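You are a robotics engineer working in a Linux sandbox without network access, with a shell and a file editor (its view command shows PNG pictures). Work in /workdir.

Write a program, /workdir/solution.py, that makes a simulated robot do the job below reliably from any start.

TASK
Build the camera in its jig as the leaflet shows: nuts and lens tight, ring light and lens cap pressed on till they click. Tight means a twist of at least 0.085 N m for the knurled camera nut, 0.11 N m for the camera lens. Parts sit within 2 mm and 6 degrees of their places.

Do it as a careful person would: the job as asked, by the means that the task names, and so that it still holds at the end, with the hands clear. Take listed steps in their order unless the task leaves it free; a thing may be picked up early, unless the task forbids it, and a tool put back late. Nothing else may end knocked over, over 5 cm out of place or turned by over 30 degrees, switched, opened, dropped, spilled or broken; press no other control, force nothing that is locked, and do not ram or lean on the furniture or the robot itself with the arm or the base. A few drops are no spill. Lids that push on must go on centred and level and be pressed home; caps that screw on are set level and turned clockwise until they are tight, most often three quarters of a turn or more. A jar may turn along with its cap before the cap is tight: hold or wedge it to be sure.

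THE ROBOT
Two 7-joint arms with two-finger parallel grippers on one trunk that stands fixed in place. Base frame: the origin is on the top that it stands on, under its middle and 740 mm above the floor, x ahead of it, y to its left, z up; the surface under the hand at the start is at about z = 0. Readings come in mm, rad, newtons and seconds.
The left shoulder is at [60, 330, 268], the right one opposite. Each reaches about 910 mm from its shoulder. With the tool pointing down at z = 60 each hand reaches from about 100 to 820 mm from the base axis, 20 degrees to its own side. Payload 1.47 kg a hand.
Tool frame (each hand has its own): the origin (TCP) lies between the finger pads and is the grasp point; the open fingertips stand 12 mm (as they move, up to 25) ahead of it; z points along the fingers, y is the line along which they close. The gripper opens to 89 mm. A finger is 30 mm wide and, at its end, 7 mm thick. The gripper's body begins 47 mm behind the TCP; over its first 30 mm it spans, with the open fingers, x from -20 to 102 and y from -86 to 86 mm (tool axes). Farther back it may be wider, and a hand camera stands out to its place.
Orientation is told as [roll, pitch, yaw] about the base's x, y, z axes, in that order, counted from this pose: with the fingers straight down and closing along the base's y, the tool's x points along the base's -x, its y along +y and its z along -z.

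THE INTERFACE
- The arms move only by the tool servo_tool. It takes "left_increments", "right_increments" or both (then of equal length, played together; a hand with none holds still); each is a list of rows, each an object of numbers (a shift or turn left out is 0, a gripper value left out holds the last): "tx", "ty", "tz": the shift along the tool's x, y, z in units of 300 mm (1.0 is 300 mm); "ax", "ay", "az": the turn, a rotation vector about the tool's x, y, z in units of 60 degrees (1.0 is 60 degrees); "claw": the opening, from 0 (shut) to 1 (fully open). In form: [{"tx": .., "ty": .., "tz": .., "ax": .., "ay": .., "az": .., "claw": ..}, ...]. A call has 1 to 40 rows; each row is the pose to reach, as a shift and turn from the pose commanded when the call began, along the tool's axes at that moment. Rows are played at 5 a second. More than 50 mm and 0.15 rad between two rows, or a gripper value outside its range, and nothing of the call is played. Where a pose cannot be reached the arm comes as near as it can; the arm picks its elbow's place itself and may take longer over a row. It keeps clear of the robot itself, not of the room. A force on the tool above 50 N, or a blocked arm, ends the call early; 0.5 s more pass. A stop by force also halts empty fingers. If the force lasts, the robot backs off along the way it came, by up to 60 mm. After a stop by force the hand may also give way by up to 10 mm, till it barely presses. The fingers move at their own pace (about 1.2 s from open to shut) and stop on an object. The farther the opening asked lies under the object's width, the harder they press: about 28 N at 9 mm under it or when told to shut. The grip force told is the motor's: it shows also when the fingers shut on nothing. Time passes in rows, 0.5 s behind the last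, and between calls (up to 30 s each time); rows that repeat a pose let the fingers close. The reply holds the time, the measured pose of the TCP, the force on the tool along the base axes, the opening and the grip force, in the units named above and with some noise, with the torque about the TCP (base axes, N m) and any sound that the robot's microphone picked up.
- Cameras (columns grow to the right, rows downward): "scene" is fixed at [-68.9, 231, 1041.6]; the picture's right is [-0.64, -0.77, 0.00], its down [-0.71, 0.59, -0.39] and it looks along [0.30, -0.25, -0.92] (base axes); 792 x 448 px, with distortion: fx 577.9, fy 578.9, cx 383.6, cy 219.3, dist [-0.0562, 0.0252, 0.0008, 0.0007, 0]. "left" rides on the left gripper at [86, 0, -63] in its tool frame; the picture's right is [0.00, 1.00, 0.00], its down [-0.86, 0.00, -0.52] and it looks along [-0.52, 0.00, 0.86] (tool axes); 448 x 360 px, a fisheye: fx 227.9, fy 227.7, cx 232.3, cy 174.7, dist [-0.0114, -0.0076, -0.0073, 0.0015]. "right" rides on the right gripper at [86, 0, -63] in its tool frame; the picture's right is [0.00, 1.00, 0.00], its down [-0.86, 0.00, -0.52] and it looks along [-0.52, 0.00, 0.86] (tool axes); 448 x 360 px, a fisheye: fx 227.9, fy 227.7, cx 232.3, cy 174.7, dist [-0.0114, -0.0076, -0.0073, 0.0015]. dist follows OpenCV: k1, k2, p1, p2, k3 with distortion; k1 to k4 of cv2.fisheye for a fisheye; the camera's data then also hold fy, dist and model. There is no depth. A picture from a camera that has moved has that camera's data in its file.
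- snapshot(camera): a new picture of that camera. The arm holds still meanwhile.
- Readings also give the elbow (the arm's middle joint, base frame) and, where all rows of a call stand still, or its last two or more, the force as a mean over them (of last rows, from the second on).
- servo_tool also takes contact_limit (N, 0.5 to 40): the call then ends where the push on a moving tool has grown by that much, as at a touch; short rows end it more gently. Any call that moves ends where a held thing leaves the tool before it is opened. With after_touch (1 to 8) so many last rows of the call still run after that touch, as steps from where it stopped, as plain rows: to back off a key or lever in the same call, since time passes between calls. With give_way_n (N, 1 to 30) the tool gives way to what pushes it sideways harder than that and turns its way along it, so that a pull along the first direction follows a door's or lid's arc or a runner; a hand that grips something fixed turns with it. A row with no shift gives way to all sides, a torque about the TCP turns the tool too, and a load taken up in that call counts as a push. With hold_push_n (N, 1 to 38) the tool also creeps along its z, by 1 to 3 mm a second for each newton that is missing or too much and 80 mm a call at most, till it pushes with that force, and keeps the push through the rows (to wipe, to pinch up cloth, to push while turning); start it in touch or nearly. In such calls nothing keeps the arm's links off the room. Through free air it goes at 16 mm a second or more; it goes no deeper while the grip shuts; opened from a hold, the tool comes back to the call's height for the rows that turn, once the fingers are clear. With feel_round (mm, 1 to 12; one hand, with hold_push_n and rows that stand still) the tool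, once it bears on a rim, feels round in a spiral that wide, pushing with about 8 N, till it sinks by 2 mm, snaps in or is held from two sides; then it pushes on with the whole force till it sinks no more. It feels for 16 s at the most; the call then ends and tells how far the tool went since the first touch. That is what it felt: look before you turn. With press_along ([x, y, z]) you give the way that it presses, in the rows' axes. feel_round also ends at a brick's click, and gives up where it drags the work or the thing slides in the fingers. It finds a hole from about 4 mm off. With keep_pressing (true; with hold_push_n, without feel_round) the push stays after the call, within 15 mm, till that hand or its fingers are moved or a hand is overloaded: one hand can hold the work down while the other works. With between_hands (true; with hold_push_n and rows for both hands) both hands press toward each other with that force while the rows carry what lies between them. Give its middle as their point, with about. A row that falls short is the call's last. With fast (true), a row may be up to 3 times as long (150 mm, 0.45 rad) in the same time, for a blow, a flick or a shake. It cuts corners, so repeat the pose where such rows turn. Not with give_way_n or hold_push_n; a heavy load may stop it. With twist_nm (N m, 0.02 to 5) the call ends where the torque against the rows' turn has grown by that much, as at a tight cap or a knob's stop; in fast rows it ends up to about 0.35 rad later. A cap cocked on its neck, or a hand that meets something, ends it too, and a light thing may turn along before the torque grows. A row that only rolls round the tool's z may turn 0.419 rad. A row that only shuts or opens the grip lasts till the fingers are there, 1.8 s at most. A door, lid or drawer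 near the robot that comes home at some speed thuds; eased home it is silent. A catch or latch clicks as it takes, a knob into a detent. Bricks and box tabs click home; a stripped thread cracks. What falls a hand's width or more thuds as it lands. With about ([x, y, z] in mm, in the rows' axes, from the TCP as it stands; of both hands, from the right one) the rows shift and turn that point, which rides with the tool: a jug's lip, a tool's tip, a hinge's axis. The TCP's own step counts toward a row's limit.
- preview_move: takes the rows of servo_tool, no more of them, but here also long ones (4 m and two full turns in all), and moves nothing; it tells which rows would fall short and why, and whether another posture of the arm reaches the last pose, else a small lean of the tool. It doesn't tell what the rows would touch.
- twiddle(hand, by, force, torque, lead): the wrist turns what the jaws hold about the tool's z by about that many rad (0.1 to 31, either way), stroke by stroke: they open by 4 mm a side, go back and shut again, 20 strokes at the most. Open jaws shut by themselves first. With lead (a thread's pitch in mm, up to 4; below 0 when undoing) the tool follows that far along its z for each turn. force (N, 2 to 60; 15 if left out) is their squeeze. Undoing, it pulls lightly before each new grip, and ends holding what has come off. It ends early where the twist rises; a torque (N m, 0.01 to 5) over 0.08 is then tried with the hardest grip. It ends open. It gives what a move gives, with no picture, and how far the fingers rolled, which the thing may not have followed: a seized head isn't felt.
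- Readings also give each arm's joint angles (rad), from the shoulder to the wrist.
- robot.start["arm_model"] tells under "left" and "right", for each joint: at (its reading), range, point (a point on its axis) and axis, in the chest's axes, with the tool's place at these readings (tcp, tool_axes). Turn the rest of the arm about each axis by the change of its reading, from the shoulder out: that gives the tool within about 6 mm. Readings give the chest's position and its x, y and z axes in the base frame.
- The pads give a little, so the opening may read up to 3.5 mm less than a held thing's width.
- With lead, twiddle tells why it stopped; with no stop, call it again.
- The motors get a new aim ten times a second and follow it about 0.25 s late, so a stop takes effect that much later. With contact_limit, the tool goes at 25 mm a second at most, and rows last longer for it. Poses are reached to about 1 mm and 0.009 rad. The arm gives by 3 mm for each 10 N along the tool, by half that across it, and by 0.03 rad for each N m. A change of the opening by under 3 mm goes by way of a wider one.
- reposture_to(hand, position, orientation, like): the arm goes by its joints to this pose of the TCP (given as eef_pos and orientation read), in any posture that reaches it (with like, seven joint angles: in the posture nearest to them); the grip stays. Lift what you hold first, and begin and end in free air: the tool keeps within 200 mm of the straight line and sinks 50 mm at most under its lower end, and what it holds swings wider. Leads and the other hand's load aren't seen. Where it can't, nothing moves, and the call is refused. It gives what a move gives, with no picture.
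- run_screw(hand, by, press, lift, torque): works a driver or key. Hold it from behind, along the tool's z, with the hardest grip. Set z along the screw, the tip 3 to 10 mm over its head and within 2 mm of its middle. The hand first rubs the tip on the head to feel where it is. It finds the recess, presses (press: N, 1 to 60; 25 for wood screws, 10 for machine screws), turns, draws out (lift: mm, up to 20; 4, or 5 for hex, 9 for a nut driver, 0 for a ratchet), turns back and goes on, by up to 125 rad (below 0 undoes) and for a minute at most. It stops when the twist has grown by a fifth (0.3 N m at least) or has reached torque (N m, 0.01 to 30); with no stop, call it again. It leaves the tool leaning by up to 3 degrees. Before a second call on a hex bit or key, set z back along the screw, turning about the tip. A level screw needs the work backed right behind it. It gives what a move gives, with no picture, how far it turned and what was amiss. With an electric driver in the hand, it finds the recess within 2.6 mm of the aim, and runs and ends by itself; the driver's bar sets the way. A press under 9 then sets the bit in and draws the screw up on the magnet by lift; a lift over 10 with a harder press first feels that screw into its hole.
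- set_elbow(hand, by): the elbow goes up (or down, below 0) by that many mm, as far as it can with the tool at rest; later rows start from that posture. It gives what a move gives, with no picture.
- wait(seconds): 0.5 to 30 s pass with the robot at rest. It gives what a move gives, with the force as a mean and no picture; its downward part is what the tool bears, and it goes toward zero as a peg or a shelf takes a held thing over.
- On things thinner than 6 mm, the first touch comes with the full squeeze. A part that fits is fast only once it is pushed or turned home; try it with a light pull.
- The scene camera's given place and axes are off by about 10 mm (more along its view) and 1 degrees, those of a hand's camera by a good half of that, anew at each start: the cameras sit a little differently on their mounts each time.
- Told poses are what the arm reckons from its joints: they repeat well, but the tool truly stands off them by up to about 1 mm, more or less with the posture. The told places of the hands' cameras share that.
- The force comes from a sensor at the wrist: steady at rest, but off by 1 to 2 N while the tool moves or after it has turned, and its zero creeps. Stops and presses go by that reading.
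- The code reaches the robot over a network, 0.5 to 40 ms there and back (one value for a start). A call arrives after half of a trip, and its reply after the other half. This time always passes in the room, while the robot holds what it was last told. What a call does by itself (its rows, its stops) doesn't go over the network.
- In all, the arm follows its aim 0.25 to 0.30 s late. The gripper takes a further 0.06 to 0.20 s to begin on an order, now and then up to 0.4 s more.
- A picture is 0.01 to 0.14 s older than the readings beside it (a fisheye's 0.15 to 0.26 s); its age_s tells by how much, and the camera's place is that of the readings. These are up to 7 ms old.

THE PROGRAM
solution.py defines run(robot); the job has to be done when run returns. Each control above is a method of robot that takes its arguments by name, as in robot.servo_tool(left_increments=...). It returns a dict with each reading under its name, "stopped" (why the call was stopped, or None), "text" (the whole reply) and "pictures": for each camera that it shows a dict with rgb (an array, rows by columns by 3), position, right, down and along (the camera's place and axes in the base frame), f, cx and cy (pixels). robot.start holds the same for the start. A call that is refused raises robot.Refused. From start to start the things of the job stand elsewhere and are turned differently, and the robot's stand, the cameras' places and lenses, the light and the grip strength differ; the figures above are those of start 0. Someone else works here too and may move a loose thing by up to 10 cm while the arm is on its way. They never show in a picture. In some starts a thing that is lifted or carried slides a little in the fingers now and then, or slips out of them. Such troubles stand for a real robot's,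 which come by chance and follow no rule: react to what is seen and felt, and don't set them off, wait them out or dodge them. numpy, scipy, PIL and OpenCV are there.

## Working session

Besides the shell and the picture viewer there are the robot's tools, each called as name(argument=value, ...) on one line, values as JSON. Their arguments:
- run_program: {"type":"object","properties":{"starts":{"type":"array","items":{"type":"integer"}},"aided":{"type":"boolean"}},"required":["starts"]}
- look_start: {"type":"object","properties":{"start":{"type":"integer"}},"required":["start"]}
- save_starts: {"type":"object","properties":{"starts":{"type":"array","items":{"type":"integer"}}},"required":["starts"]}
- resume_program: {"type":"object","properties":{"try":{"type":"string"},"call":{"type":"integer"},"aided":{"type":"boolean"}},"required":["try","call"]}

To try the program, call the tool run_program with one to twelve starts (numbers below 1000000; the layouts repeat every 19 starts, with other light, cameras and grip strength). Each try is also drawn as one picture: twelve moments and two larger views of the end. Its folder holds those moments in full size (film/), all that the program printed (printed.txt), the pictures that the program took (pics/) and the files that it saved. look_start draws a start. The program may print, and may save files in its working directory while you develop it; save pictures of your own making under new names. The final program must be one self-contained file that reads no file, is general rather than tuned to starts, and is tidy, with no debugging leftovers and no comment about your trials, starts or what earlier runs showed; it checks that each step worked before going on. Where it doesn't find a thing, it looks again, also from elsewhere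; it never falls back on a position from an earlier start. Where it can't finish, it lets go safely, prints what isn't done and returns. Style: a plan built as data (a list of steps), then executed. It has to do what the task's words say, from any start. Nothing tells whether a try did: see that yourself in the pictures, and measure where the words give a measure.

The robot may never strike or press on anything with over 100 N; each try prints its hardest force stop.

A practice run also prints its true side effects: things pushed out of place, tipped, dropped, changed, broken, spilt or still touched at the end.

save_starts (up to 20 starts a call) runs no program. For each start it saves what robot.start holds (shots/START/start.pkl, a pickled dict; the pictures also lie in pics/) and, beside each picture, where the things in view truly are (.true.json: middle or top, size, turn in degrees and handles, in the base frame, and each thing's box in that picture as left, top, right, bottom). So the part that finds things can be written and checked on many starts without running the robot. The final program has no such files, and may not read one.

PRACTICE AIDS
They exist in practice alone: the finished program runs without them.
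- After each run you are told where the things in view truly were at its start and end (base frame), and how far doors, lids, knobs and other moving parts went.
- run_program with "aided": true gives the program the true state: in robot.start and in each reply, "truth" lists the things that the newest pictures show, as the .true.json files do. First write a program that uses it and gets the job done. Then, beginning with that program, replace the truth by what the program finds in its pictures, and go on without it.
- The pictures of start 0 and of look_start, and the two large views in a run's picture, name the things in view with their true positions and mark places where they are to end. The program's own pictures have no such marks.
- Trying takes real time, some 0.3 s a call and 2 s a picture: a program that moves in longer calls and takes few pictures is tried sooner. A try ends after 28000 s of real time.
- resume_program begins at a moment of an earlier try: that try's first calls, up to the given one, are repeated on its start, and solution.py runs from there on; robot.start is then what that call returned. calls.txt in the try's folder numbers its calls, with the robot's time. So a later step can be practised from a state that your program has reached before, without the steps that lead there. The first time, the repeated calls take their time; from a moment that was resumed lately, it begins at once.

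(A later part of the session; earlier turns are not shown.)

View /workdir/pics/a.png

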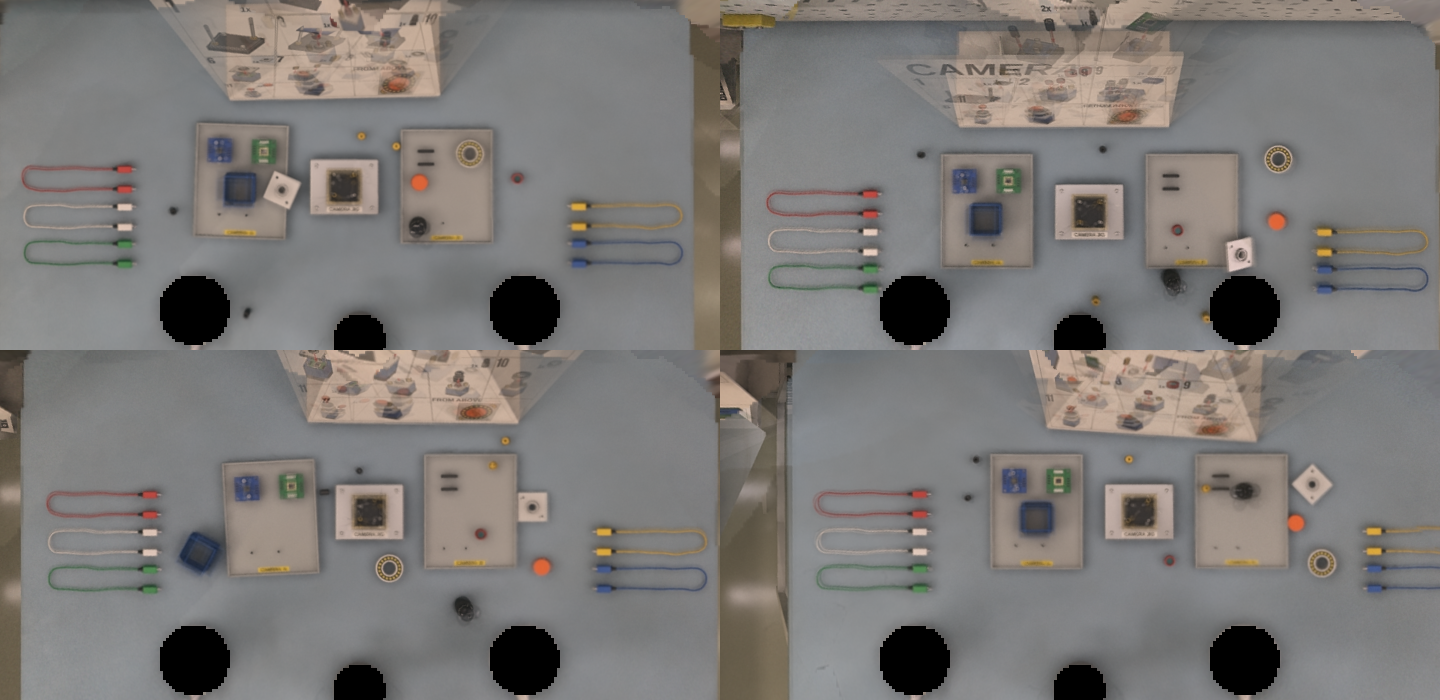

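```bash
cd /workdir; ls dev dev/src runs; cat dev/build.sh; wc -l dev/src/*
```

```text
dev:
ba.py
base0.py
build.sh
cal0_left.pkl
cal0_right.pkl
crops.py
dbg.py
exp1.py
exp10.py
exp2.py
exp3.py
exp4.py
exp5.py
exp6.py
exp7.py
exp8.py
exp9.py
exp_common.py
mjig.py
mparts.py
off.py
old
res0.py
src
t1.py
t2.py
t3.py
t4.py
util.py
vis0.py

dev/src:
10_head.py
20_shapes.py
30_vision.py
35_find.py
40_hand.py
50_calib.py

runs:
002_start2
003_start2
004_start2
005_start0
006_start0
007_start0
008_start0
009_start0
010_start0
011_start0
012_start0
013_start0
014_start0
015_start0
016_start0
017_start0
018_start0
019_start0
020_start0
021_start0
022_start1
022_start13
022_start14
022_start3
#!/bin/bash
# usage: build.sh [extra files...]  -> /workdir/solution.py
cd /workdir/dev; cat src/*.py "$@" > /workdir/solution.py
   73 dev/src/10_head.py
  136 dev/src/20_shapes.py
  214 dev/src/30_vision.py
   83 dev/src/35_find.py
  123 dev/src/40_hand.py
   42 dev/src/50_calib.py
  671 total
```

```bash
cd /workdir/dev; cat src/10_head.py src/20_shapes.py
```

```text
"""Builds the camera in its jig, part by part, in the order of the leaflet (see PLAN).

Lengths are in mm, angles in rad; a pose is a 4 x 4 matrix in the base frame.
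"""
import itertools
import math
from collections import namedtuple
from dataclasses import dataclass

import cv2
import numpy as np
from numpy.linalg import inv, norm
from scipy.spatial.transform import Rotation


class Setback(Exception):
    """A try did not work out; the step may be tried again."""


# ---------------------------------------------------------------- geometry

X, Y, Z = np.eye(3)
DOWN = np.diag([-1.0, 1.0, -1.0, 1.0])


def frame(position=(0, 0, 0), turn=(0, 0, 0)):
    pose = np.eye(4)
    pose[:3, :3] = Rotation.from_rotvec(turn).as_matrix()
    pose[:3, 3] = position
    return pose


def shift(x=0.0, y=0.0, z=0.0):
    return frame((x, y, z))


def spin(angle, axis=Z):
    return frame(turn=angle * axis)


def apply(pose, points):
    return np.asarray(points, float) @ pose[:3, :3].T + pose[:3, 3]


def turn_of(pose):
    return Rotation.from_matrix(pose[:3, :3]).as_rotvec()


def heading(pose):
    """The turn of a pose about the vertical, its lean left aside."""
    return math.atan2(pose[1, 0] - pose[0, 1], pose[0, 0] + pose[1, 1])


def lean(pose):
    return math.acos(np.clip(pose[2, 2], -1, 1))


def wrap(angle, period=2 * math.pi):
    return (angle + period / 2) % period - period / 2


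def between(start, end, step, turn_step):
    """Evenly spaced poses on the straight way from start to end."""
    move, turn = end[:3, 3] - start[:3, 3], turn_of(end @ inv(start))
    count = max(1, math.ceil(max(norm(move) / step, norm(turn) / turn_step)))
    poses = []
    for share in np.arange(1, count + 1) / count:
        pose = frame(turn=share * turn) @ start
        pose[:3, 3] = start[:3, 3] + share * move
        poses.append(pose)
    return poses


# ---------------------------------------------------------------- shapes

# An upright box, rod or opening. 'tone' is the way its colour differs from what lies round it (None:
# any way); 'edges' names those that pictures show well: its outline along the 'top' rim, the 'foot'
# and the 'sides', and the 'crease' of the top rim that faces the camera.
Solid = namedtuple('Solid', 'shape x y half bottom top tone edges')

OUTLINE, RIM = 'top foot sides', 'top crease'
BRIGHT, DARK, WARM = (1, 1, 1), (-1, -1, -1), (1, 0.3, -0.6)
BRASS, ORANGE, RED = (0.7, 0.2, -1), (1, -0.4, -1), (0.6, -1, -1)
GREEN, BLUE = (-1, 0.2, -0.6), (-1, -0.6, 0.8)
STUDS, POSTS = ((19, -19), (-19, 19)), ((19, 19), (-19, -19))
STUD_TOP = 78.0


def box(half_x, half_y, bottom, top, tone=None, edges='', at=(0, 0)):
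    return Solid('box', *at, (half_x, half_y), bottom, top, tone, edges)


def rod(radius, bottom, top, tone=None, edges='', at=(0, 0)):
    return Solid('rod', *at, (radius, radius), bottom, top, tone, edges)


def hole(radius, top, tone=DARK, at=(0, 0)):
    return rod(radius, top, top, tone, 'top', at)


def moved(solids, x, y, z):
    return [s._replace(x=s.x + x, y=s.y + y, bottom=s.bottom + z, top=s.top + z) for s in solids]


def skin(solids, pitch):
    """Points all over the faces of solids, at most pitch apart."""
    points = []
    for solid in solids:
        axes = [np.linspace(low, high, 2 + int((high - low) / pitch)) for low, high in ((-1 * solid.half[0], solid.half[0]), (-solid.half[1], solid.half[1]), (solid.bottom, solid.top))]
        for across in range(3):
            faces = [axis[[0, -1]] if k == across else axis for k, axis in enumerate(axes)]
            grid = np.stack(np.meshgrid(*faces), -1).reshape(-1, 3)
            if solid.shape == 'rod':
                grid[:, :2] /= np.maximum(norm(grid[:, :2], axis=1) / solid.half[0], 1)[:, None]
            points.append(grid + [solid.x, solid.y, 0])
    return np.vstack(points)


def fingertip(gap):
    """How far the fingertips stand ahead of the TCP: they swing on links 55 mm long."""
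    return math.sqrt(55 ** 2 - (gap / 2 - 9) ** 2) - 30


def fingers(gap):
    tip, inner = fingertip(gap), gap / 2
    return [box(half_x, half_y, tip - 40, tip - short, at=(0, side * (inner + out)))
            for half_x, half_y, short, out in ((15.6, 3.4, 0, 3.4), (11, 3, 6, 9.5)) for side in (1, -1)]


def palm(gap):
    """The rest of the hand in its tool frame: finger links, body and wrist."""
    tip, inner = fingertip(gap), gap / 2
    solids = [box(21, 50, -62, -47), box(38, 52, -150, -62), rod(43, -290, -150)]
    for side in (1, -1):
        solids += [box(15, 13, tip - 75, tip - 38, at=(0, side * (inner + 14))),
                   box(8, 12, tip - 85, tip - 50, at=(0, side * min(inner + 38, 74)))]
    return solids


HAND_CAMERA = [box(17, 16, -88, -47, at=(86, 0)), box(22, 8, -120, -75, at=(58, 0))]

# Where a part is gripped: its width there, the heights between which the pads can bear on it, the
# height that the fingertips best reach down to, and the height that they have to stay above.
Grip = namedtuple('Grip', 'width low high bite floor', defaults=(-99,))


@dataclass(eq=False)
class Part:
    """A kind of thing; its frame lies in the middle of its underside."""
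    name: str
    solids: list
    sides: int          # how many times a turn it looks the same; 0 if it is round
    spot: tuple         # radius and tone of the patch that shows where to look for it
    grip: Grip = None
    rolls: bool = False  # whether it can lie on its side

    @property
    def height(self):
        return max(solid.top for solid in self.solids)

    @property
    def radius(self):
        return max(self.solids[0].half)


def tray(ribs, pins):
    solids = [box(115, 92, 0, 5), box(115, 92, 9, 9, None, 'top')]
    for side in (1, -1):
        solids += [box(1.5, 92, 5, 9, at=(side * 113.5, 0)), box(115, 1.5, 5, 9, at=(0, side * 90.5))]
    return solids + ribs + [rod(2, 5, 11, DARK, 'top', at) for at in pins] + [
        box(5.5, 29, 5, 5, (0.5, 0.3, -1), 'top', (-103, 0))]


def board(tone):
    return [box(24, 24, 0, 1.6, tone, OUTLINE)] + [hole(2.5, 1.6, None, at) for at in STUDS]


BACK = ([box(29.2, 29.2, 16, 27.4, DARK, 'top'), box(25.7, 25.7, 27, 31)]
        + [rod(3, 31, 35, BRIGHT, RIM, at) for at in POSTS]
        + [rod(4.5, 31, 35, BRASS, RIM, at) for at in STUDS]
        + [rod(1.9, 35, STUD_TOP, None, 'sides', at) for at in STUDS])
JIG = Part('jig', [box(54.2, 67.3, 0, 15.5, None, RIM), box(35.2, 35.2, 16, 22.5, BRASS, 'top')] + BACK,
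           2, (28, DARK))
BOARD_TRAY = Part('board tray', tray([box(2, 16, 5, 15, at=(x, y)) for x in (49, 75) for y in (44, -44)],
                                     ((-66, 43), (-66, -12))), 1, (85, WARM))
OPTICS_TRAY = Part('optics tray', tray([box(2, 16, 5, 15, DARK, OUTLINE, (x, 42)) for x in (52, 76)],
                                       ((-73.5, 7), (-73.5, 51))), 1, (85, WARM))
LEAFLET = Part('leaflet', [box(146, 210, -4, 0, (1, 0.8, 0.5), OUTLINE, (146, 0))], 1, (110, WARM))
LEAFLET_LEAN = spin(-math.radians(65), Y)

POWER_BOARD = Part('power board', board(BLUE) + [box(6, 6, 1.6, 8)] + [
    rod(4, 1.6, 12, at=at) for at in ((14, 4), (-14, -4))], 2, (24, BLUE), Grip(48, 0, 1.6, -2.2))
SENSOR_BOARD = Part('sensor board', board(GREEN) + [box(8, 9, 1.6, 4)] + [
    box(2.5, 9, 1.6, 6, at=(x, 0)) for x in (18, -18)], 2, (24, GREEN), Grip(48, 0, 1.6, -3))
SPACER = Part('spacer', [rod(5.9, 0, 16, DARK, OUTLINE), hole(3, 16)], 0, (7, DARK), Grip(12, 0, 16, 6), True)
SHELL = Part('shell', [box(29, 29, 0, 34, BLUE, OUTLINE), box(26, 26, 34, 34, DARK, 'top')], 4,
             (29, (-1, -0.9, -0.4)), Grip(58, 0, 34, 15))
PLATE = Part('front plate', [box(29, 29, 0, 5.8, None, RIM), rod(12.7, 5.8, 12.8), hole(10.9, 12.8, None)]
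             + [hole(2.5, 5.8, DARK, at) for at in STUDS], 2, (7, DARK), Grip(25.4, 6, 13, 7.2, 7))
NUT = Part('nut', [rod(7, 0, 14.8, BRASS, OUTLINE), hole(2.2, 14.8)], 0, (7, BRASS), Grip(14, 0, 15, 5.5), True)
FILTER = Part('infrared filter', [rod(9.9, 0, 12, RED, OUTLINE + ' crease'), hole(7.4, 12, (-1, 0, 0))], 0,
              (10, (0.1, -1, -1)), Grip(20, 0, 12, 6), True)
LENS = Part('lens', [rod(16.5, 0, 25, DARK, OUTLINE), rod(12.6, 25, 49.5, DARK, 'top sides')], 0, (16, DARK),
            Grip(33, 0, 25, 15), True)
RING = Part('ring light', [rod(27, 0, 12.3, BRIGHT, RIM), hole(24.8, 12.3), hole(16, 12.3, BRIGHT),
                           hole(13.1, 12.3)], 0, (25, (0, -0.4, -1)), Grip(54, 0, 12, 3))
CAP = Part('lens cap', [rod(15.8, 0, 11.8, ORANGE, OUTLINE + ' crease')], 0, (15, ORANGE), Grip(32, 0, 12, 3))
```

```bash
cd /workdir/dev; cat src/30_vision.py src/35_find.py
```

```text
# ---------------------------------------------------------------- measuring in pictures

CAMERA_PLACE = np.array([86.0, 0.0, -63.0])
CAMERA_AXES = np.array([[0.0, 1.0, 0.0], [-0.8557, 0.0, -0.5174], [-0.5174, 0.0, 0.8557]])


class View:
    """A picture from a hand's camera, with the tool's pose and the finger gap at that moment."""

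    def __init__(self, picture, tool, gap, mount):
        self.image = picture['rgb'].astype(np.float32)
        self.centre = np.array([picture['cx'], picture['cy']])
        self.focal = np.array([picture['f'], picture['fy']])
        self.warp = np.r_[np.asarray(picture['dist'])[3::-1], 1.0]
        self.tool, self.gap = tool, gap
        self.remount(mount)

    def remount(self, mount):
        """Corrects the camera's seat on the hand by a shift and a turn."""
        self.mount = mount
        self.eye = apply(self.tool, CAMERA_PLACE + mount[:3])
        self.axes = frame(turn=mount[3:])[:3, :3] @ CAMERA_AXES @ self.tool[:3, :3].T

    def project(self, points):
        local = (points - self.eye) @ self.axes.T
        off = norm(local[..., :2], axis=-1) + 1e-9
        angle = np.arctan2(off, local[..., 2])
        scale = angle * np.polyval(self.warp, np.minimum(angle, 1.3) ** 2) / off
        return self.centre + self.focal * local[..., :2] * scale[..., None]

    def sample(self, pixels):
        pixels = pixels.astype(np.float32)
        return cv2.remap(self.image, pixels[..., 0], pixels[..., 1], cv2.INTER_CUBIC)

    def sees(self, points, others=()):
        """Which points lie in the picture, hidden neither by the hand nor by (solids, pose) of others."""
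        pixels = self.project(points)
        size = np.array(self.image.shape[1::-1])
        seen = ((pixels > 3) & (pixels < size - 4)).all(-1) & (norm(pixels - size / 2, axis=-1) < 0.49 * size[0])
        for solids, pose in [(fingers(self.gap) + palm(self.gap), self.tool), *others]:
            back = inv(pose)
            seen[seen] = ~hidden(apply(back, points[seen]), apply(back, self.eye), solids)
        return seen


def hidden(points, eye, solids, slack=0.25):
    """Which points have one of the solids between them and the eye."""
    blocked = np.zeros(len(points), bool)
    ray = eye - points
    ray = np.where(np.abs(ray) < 1e-9, 1e-9, ray)
    for solid in solids:
        if solid.top == solid.bottom:
            continue
        origin = points - [solid.x, solid.y, (solid.bottom + solid.top) / 2]
        half = np.array([*solid.half, (solid.top - solid.bottom) / 2]) - slack
        first, second = (-half - origin) / ray, (half - origin) / ray
        enter = np.maximum(np.minimum(first, second).max(1), 0)
        leave = np.minimum(np.maximum(first, second).min(1), 1)
        if solid.shape == 'rod':
            flat = (ray[:, :2] ** 2).sum(1)
            middle = -(origin[:, :2] * ray[:, :2]).sum(1) / flat
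            chord = np.sqrt(np.maximum(middle ** 2 - ((origin[:, :2] ** 2).sum(1) - half[0] ** 2) / flat, 0))
            enter, leave = np.maximum(enter, middle - chord), np.minimum(leave, middle + chord)
        blocked |= leave > enter
    return blocked


def perimeter(solid, pitch):
    """Points round a solid at height 0, with their outward normals."""
    if solid.shape == 'rod':
        count = int(np.clip(2 * math.pi * solid.half[0] / pitch, 20, 72))
        angle = np.arange(count) * 2 * math.pi / count
        normals = np.c_[np.cos(angle), np.sin(angle), 0 * angle]
        return normals * solid.half[0] + [solid.x, solid.y, 0], normals
    points, normals = [], []
    half = np.array([*solid.half, 0])
    for normal in (X, Y, -X, -Y):
        along = np.cross(Z, normal)
        length = np.abs(along) @ half
        steps = np.linspace(0.8 - length, length - 0.8, int(np.clip(length / pitch, 2, 50)))
        points.append(normal * half + steps[:, None] * along)
        normals.append(np.tile(normal, (len(steps), 1)))
    return np.vstack(points) + [solid.x, solid.y, 0], np.vstack(normals)


def edge_points(solids, eye):
    """The edges that show from the eye, as rows of: point, direction, way inward, tone."""
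    rows = []

    def add(points, *columns, where=slice(None)):
        rows.append(np.hstack([np.broadcast_to(c, points.shape) for c in (points, *columns)])[where])

    for solid in (solid for solid in solids if solid.edges):
        points, normals = perimeter(solid, 1.2)
        along = np.cross(Z, normals)
        facing = (((eye - points) * normals).sum(1) > 0) & (solid.top > solid.bottom)
        above, below = eye[2] > solid.top, eye[2] < solid.bottom
        tone = np.zeros(3) if solid.tone is None else np.array(solid.tone) / norm(solid.tone)
        if 'top' in solid.edges:
            add(points + solid.top * Z, along, -normals if above else -Z, tone, where=facing != above)
        if 'crease' in solid.edges:
            add(points + solid.top * Z, along, -normals, 0 * tone, where=facing & above)
        if 'foot' in solid.edges:
            add(points + solid.bottom * Z, along, -normals if below else Z, tone, where=facing != below)
        axis, radius = np.array([solid.x, solid.y, 0]), solid.half[0]
        away = (eye - axis)[:2]
        if 'sides' in solid.edges and solid.shape == 'rod' and norm(away) > 1.3 * radius + 0.1 * abs(eye[2]):
            heights = np.arange(solid.bottom + 0.7, solid.top - 0.5, 1.4)
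            for side in (1, -1):
                angle = math.atan2(away[1], away[0]) + side * math.acos(radius / norm(away))
                normal = np.array([math.cos(angle), math.sin(angle), 0])
                add(axis + radius * normal + heights[:, None] * Z, Z, -normal, tone)
    rows = np.vstack(rows)
    return rows[~hidden(rows[:, :3], eye, solids)]


Marks = namedtuple('Marks', 'points normals pixels weights')


def shown_edges(view, solids, pose, others=()):
    """The model's edge points in sight, with their tones, pixels and outward normals in the picture."""
    rows = edge_points(solids, apply(inv(pose), view.eye))
    points, directions, inward, tones = np.hsplit(rows[view.sees(apply(pose, rows[:, :3]), others)], 4)
    pixels = view.project(apply(pose, points))
    along = view.project(apply(pose, points + 0.1 * directions)) - pixels
    normals = along[:, ::-1] * [1, -1] / (norm(along, axis=1)[:, None] + 1e-12)
    normals[((view.project(apply(pose, points + 0.1 * inward)) - pixels) * normals).sum(1) > 0] *= -1
    return points, tones, pixels, normals


def contrast(slope, tones):
    """How strongly colour steps (points x samples x 3) speak for edges of these tones."""
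    return np.where(tones.any(1)[:, None], (slope * tones[:, None]).sum(2), norm(slope, axis=2))


def search(views, solids, poses, reach, step):
    """Tries the poses, shifted by up to reach along x, y and z; gives the best one and its score."""
    axes = [np.arange(-(r // step), r // step + 1) * step for r in reach]
    offsets = np.stack(np.meshgrid(*axes), -1).reshape(-1, 3).astype(np.float32)
    totals, counts = np.zeros((len(poses), len(offsets))), np.zeros((len(poses), 1))
    for view in views:
        blur = max(0.7, 0.55 * step * view.focal[0] / norm(view.eye - poses[0][:3, 3]))
        soft = cv2.GaussianBlur(view.image, (0, 0), blur)
        slopes = [cv2.Sobel(soft, cv2.CV_32F, *order) * (-0.31 * blur) for order in ((1, 0), (0, 1))]
        for index, pose in enumerate(poses):
            edges = shown_edges(view, solids, pose)
            points, tones, _, normals = (column[::1 + len(edges[0]) // 130] for column in edges)
            if len(points):
                pixels = view.project(apply(pose, points)[:, None] + offsets).astype(np.float32)
                slope = sum(cv2.remap(slopes[k], pixels, None, cv2.INTER_LINEAR) * normals[:, k, None, None]
                            for k in (0, 1))
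                totals[index] += np.tanh(contrast(slope, tones) / 30).sum(0)
                counts[index] += len(points)
    scores = totals / np.maximum(counts, 15)
    index, best = np.unravel_index(scores.argmax(), scores.shape)
    return frame(offsets[best]) @ poses[index], float(scores[index, best])


def find_edges(view, solids, pose, span, others):
    """For each edge point of the model, the best edge in the picture within span pixels across it."""
    points, tones, pixels, normals = shown_edges(view, solids, pose, others)
    if not len(points):
        return Marks(points, normals, pixels, np.zeros(0))
    along = normals[:, ::-1] * [1, -1]
    offsets = np.arange(-span - 1, span + 1.01, 0.25)
    line = pixels[:, None] + offsets[:, None] * normals[:, None]
    profile = sum(view.sample(line + aside * along[:, None]) for aside in (-0.8, 0, 0.8)) / 3
    signal, offsets = contrast(profile[:, :-6] - profile[:, 6:], tones), offsets[4:-4]
    before, here, after = signal[:, :-2], signal[:, 1:-1], signal[:, 2:]
    peaks = np.maximum(here, 0) * (here >= before) * (here > after)
    best = np.arange(len(points)), (np.sqrt(peaks) * np.exp(-(offsets / span) ** 2)).argmax(1)
    bend = np.minimum(before[best] - 2 * here[best] + after[best], -1e-6)
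    found = offsets[best[1]] + 0.125 * np.clip((before[best] - after[best]) / bend, -1, 1)
    return Marks(points, normals, pixels + found[:, None] * normals, np.clip((peaks[best] - 4) / 16, 0, 1))


def align(views, solids, pose, doubt, spans=(5, 3, 2, 2), others=()):
    """Fits a model's edges to the views; gives its pose and the share of its edges that match.

    doubt: how far the pose may be off, as shifts along and turns about its own axes; six more
    numbers let the camera's mount, which the views share, be fitted as well.
    """
    doubt = np.array(doubt, float)
    mount, state = views[0].mount, np.zeros(len(doubt))

    def pose_at(state):
        change = state * doubt
        if len(change) > 6:
            for view in views:
                view.remount(mount + change[6:])
        return pose @ frame(change[:3], change[3:6])

    def misses(state):
        trial = pose_at(state)
        return np.concatenate([((view.project(apply(trial, m.points)) - m.pixels) * m.normals).sum(1)
                               for view, m in zip(views, marks)])

    for span in spans:
        trial = pose_at(state)
        marks = [find_edges(view, solids, trial, span, others) for view in views]
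        weights = np.concatenate([m.weights for m in marks])
        if len(weights) < 8:
            return trial, 0.0
        miss = misses(state)
        slopes = np.array([(misses(state + 1e-3 * unit) - miss) / 1e-3 for unit in np.eye(len(state))]).T
        step = 0 * state
        for scale in np.maximum(span * 0.6 ** np.arange(8), 0.4):
            trust = 2 * weights / (1 + ((miss + slopes @ step) / scale) ** 2) ** 2
            step = -np.linalg.solve(slopes.T @ (slopes * trust[:, None]) + np.eye(len(state)),
                                    slopes.T @ (trust * miss) + state)
        state = state + step
    return pose_at(state), float(np.mean(weights * (np.abs(misses(state)) < 0.7)))


# ---------------------------------------------------------------- finding things

FIELD = np.array([[-120.0, 760.0], [-720.0, 720.0]])  # the stretch of table that is mapped, in x and y


def nearest_views(views, place, others, count):
    seeing = [view for view in views if view.sees(np.array([place + 15 * Z]), others)[0]]
    return sorted(seeing, key=lambda view: norm(view.eye - place))[:count]


class Overhead:
    """The table as seen from straight above, pieced together from views."""
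    CELL = 2.0

    def __init__(self, views, others):
        x, y = (np.arange(low, high, self.CELL) for low, high in FIELD)
        self.places = np.stack(np.meshgrid(x, y, 10.0, indexing='ij'), -1)[:, :, 0]
        coarse = self.places[1::3, 1::3]
        total, self.cover = 0.0, 0.0
        for view in views:
            seen = view.sees(coarse.reshape(-1, 3), others).reshape(coarse.shape[:2])
            weight = cv2.erode(seen * (400 / norm(coarse - view.eye, axis=2)) ** 8, None)
            weight = cv2.resize(weight, (len(y), len(x)))
            total += view.sample(view.project(self.places)) * weight[..., None]
            self.cover += weight
        self.colour = total / (self.cover[..., None] + 1e-12)

    def spots(self, radius, tone, free):
        """Places on the free ground where a patch of this radius stands out in this tone, the plainest first."""
        known = (self.cover > 1e-3).astype(np.float32)
        inner, outer = (cv2.GaussianBlur(np.dstack([self.colour * known[..., None], known]).astype(np.float32),
                                         (0, 0), share * radius / self.CELL) for share in (0.55, 1.5))
        difference = inner[..., :3] / (inner[..., 3:] + 1e-6) - outer[..., :3] / (outer[..., 3:] + 1e-6)
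        along = difference @ tone / norm(tone)
        strength = (along - 0.7 * np.sqrt(np.maximum((difference ** 2).sum(2) - along ** 2, 0))) * known
        size = 2 * int(radius / self.CELL) + 1
        peaks = (strength == cv2.dilate(strength, np.ones((size, size)))) & (strength > 1.5)
        places = self.places[peaks][np.argsort(-strength[peaks])] * [1, 1, 0]
        return [place for place in places if free(place)]


def stances(part, step):
    """The ways that a thing may stand or lie, close enough together for a search by this step."""
    def turns(period, radius):
        count = math.ceil(period * radius / (2 * step))
        return [spin(period * k / count) for k in range(count)]

    if part is LEAFLET:
        return [spin(angle) @ LEAFLET_LEAN for angle in np.arange(-5, 6) * 0.06]
    poses = turns(2 * math.pi / part.sides, part.radius) if part.sides else [np.eye(4)]
    if part.rolls:
        lying = shift(z=part.radius) @ spin(math.pi / 2, Y) @ shift(z=-part.height / 2)
        poses += [turn @ lying for turn in turns(2 * math.pi, max(part.height / 2, 1.9 * step))]
    return poses


def locate(views, part, place, others=()):
    """The pose of a thing that lies near the place, and how well it matches."""
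    step = float(np.clip(part.radius / 9, 2, 8))
    reach = 5 * step if part.grip else 0.55 * part.radius
    rise = 8 if part.grip else 0
    poses = [frame(place + rise * Z) @ stance for stance in stances(part, step)]
    found = []
    for lying in {lean(pose) > 1 for pose in poses}:
        pose, _ = search(views, part.solids, [p for p in poses if (lean(p) > 1) == lying], (reach, reach, rise), step)
        found.append(refine(views, part, pose, step, others))
    return max(found, key=lambda result: result[1] - 0.08 * (lean(result[0]) > 1))


def refine(views, part, pose, slack, others=()):
    """Improves a pose that is right to within slack."""
    turn = slack / part.radius
    middle = frame(apply(pose, part.height / 2 * Z))
    turns = [spin(angle) for angle in ((-turn, 0, turn) if part.sides or lean(pose) > 1 else (0,))]
    if part is PLATE:
        turns += [frame(turn=(x, y, 0)) for x, y in itertools.product((-0.26, -0.13, 0, 0.13, 0.26), repeat=2)]
    poses = [middle @ change @ inv(middle) @ pose for change in turns]
    pose, _ = search(views, part.solids, poses, (slack, slack, 1.5 * slack if part.grip else 0), slack / 2)
    tilt = 0.1 if lean(pose) > 1 and part.grip or part is PLATE else 1e-4
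    doubt = [2, 2, 2 if part.grip or part is LEAFLET else 1e-3, tilt, tilt, 0.05 if part.sides else 1e-4]
    return align(views, part.solids, pose, doubt, (3, 2, 2), others)
```

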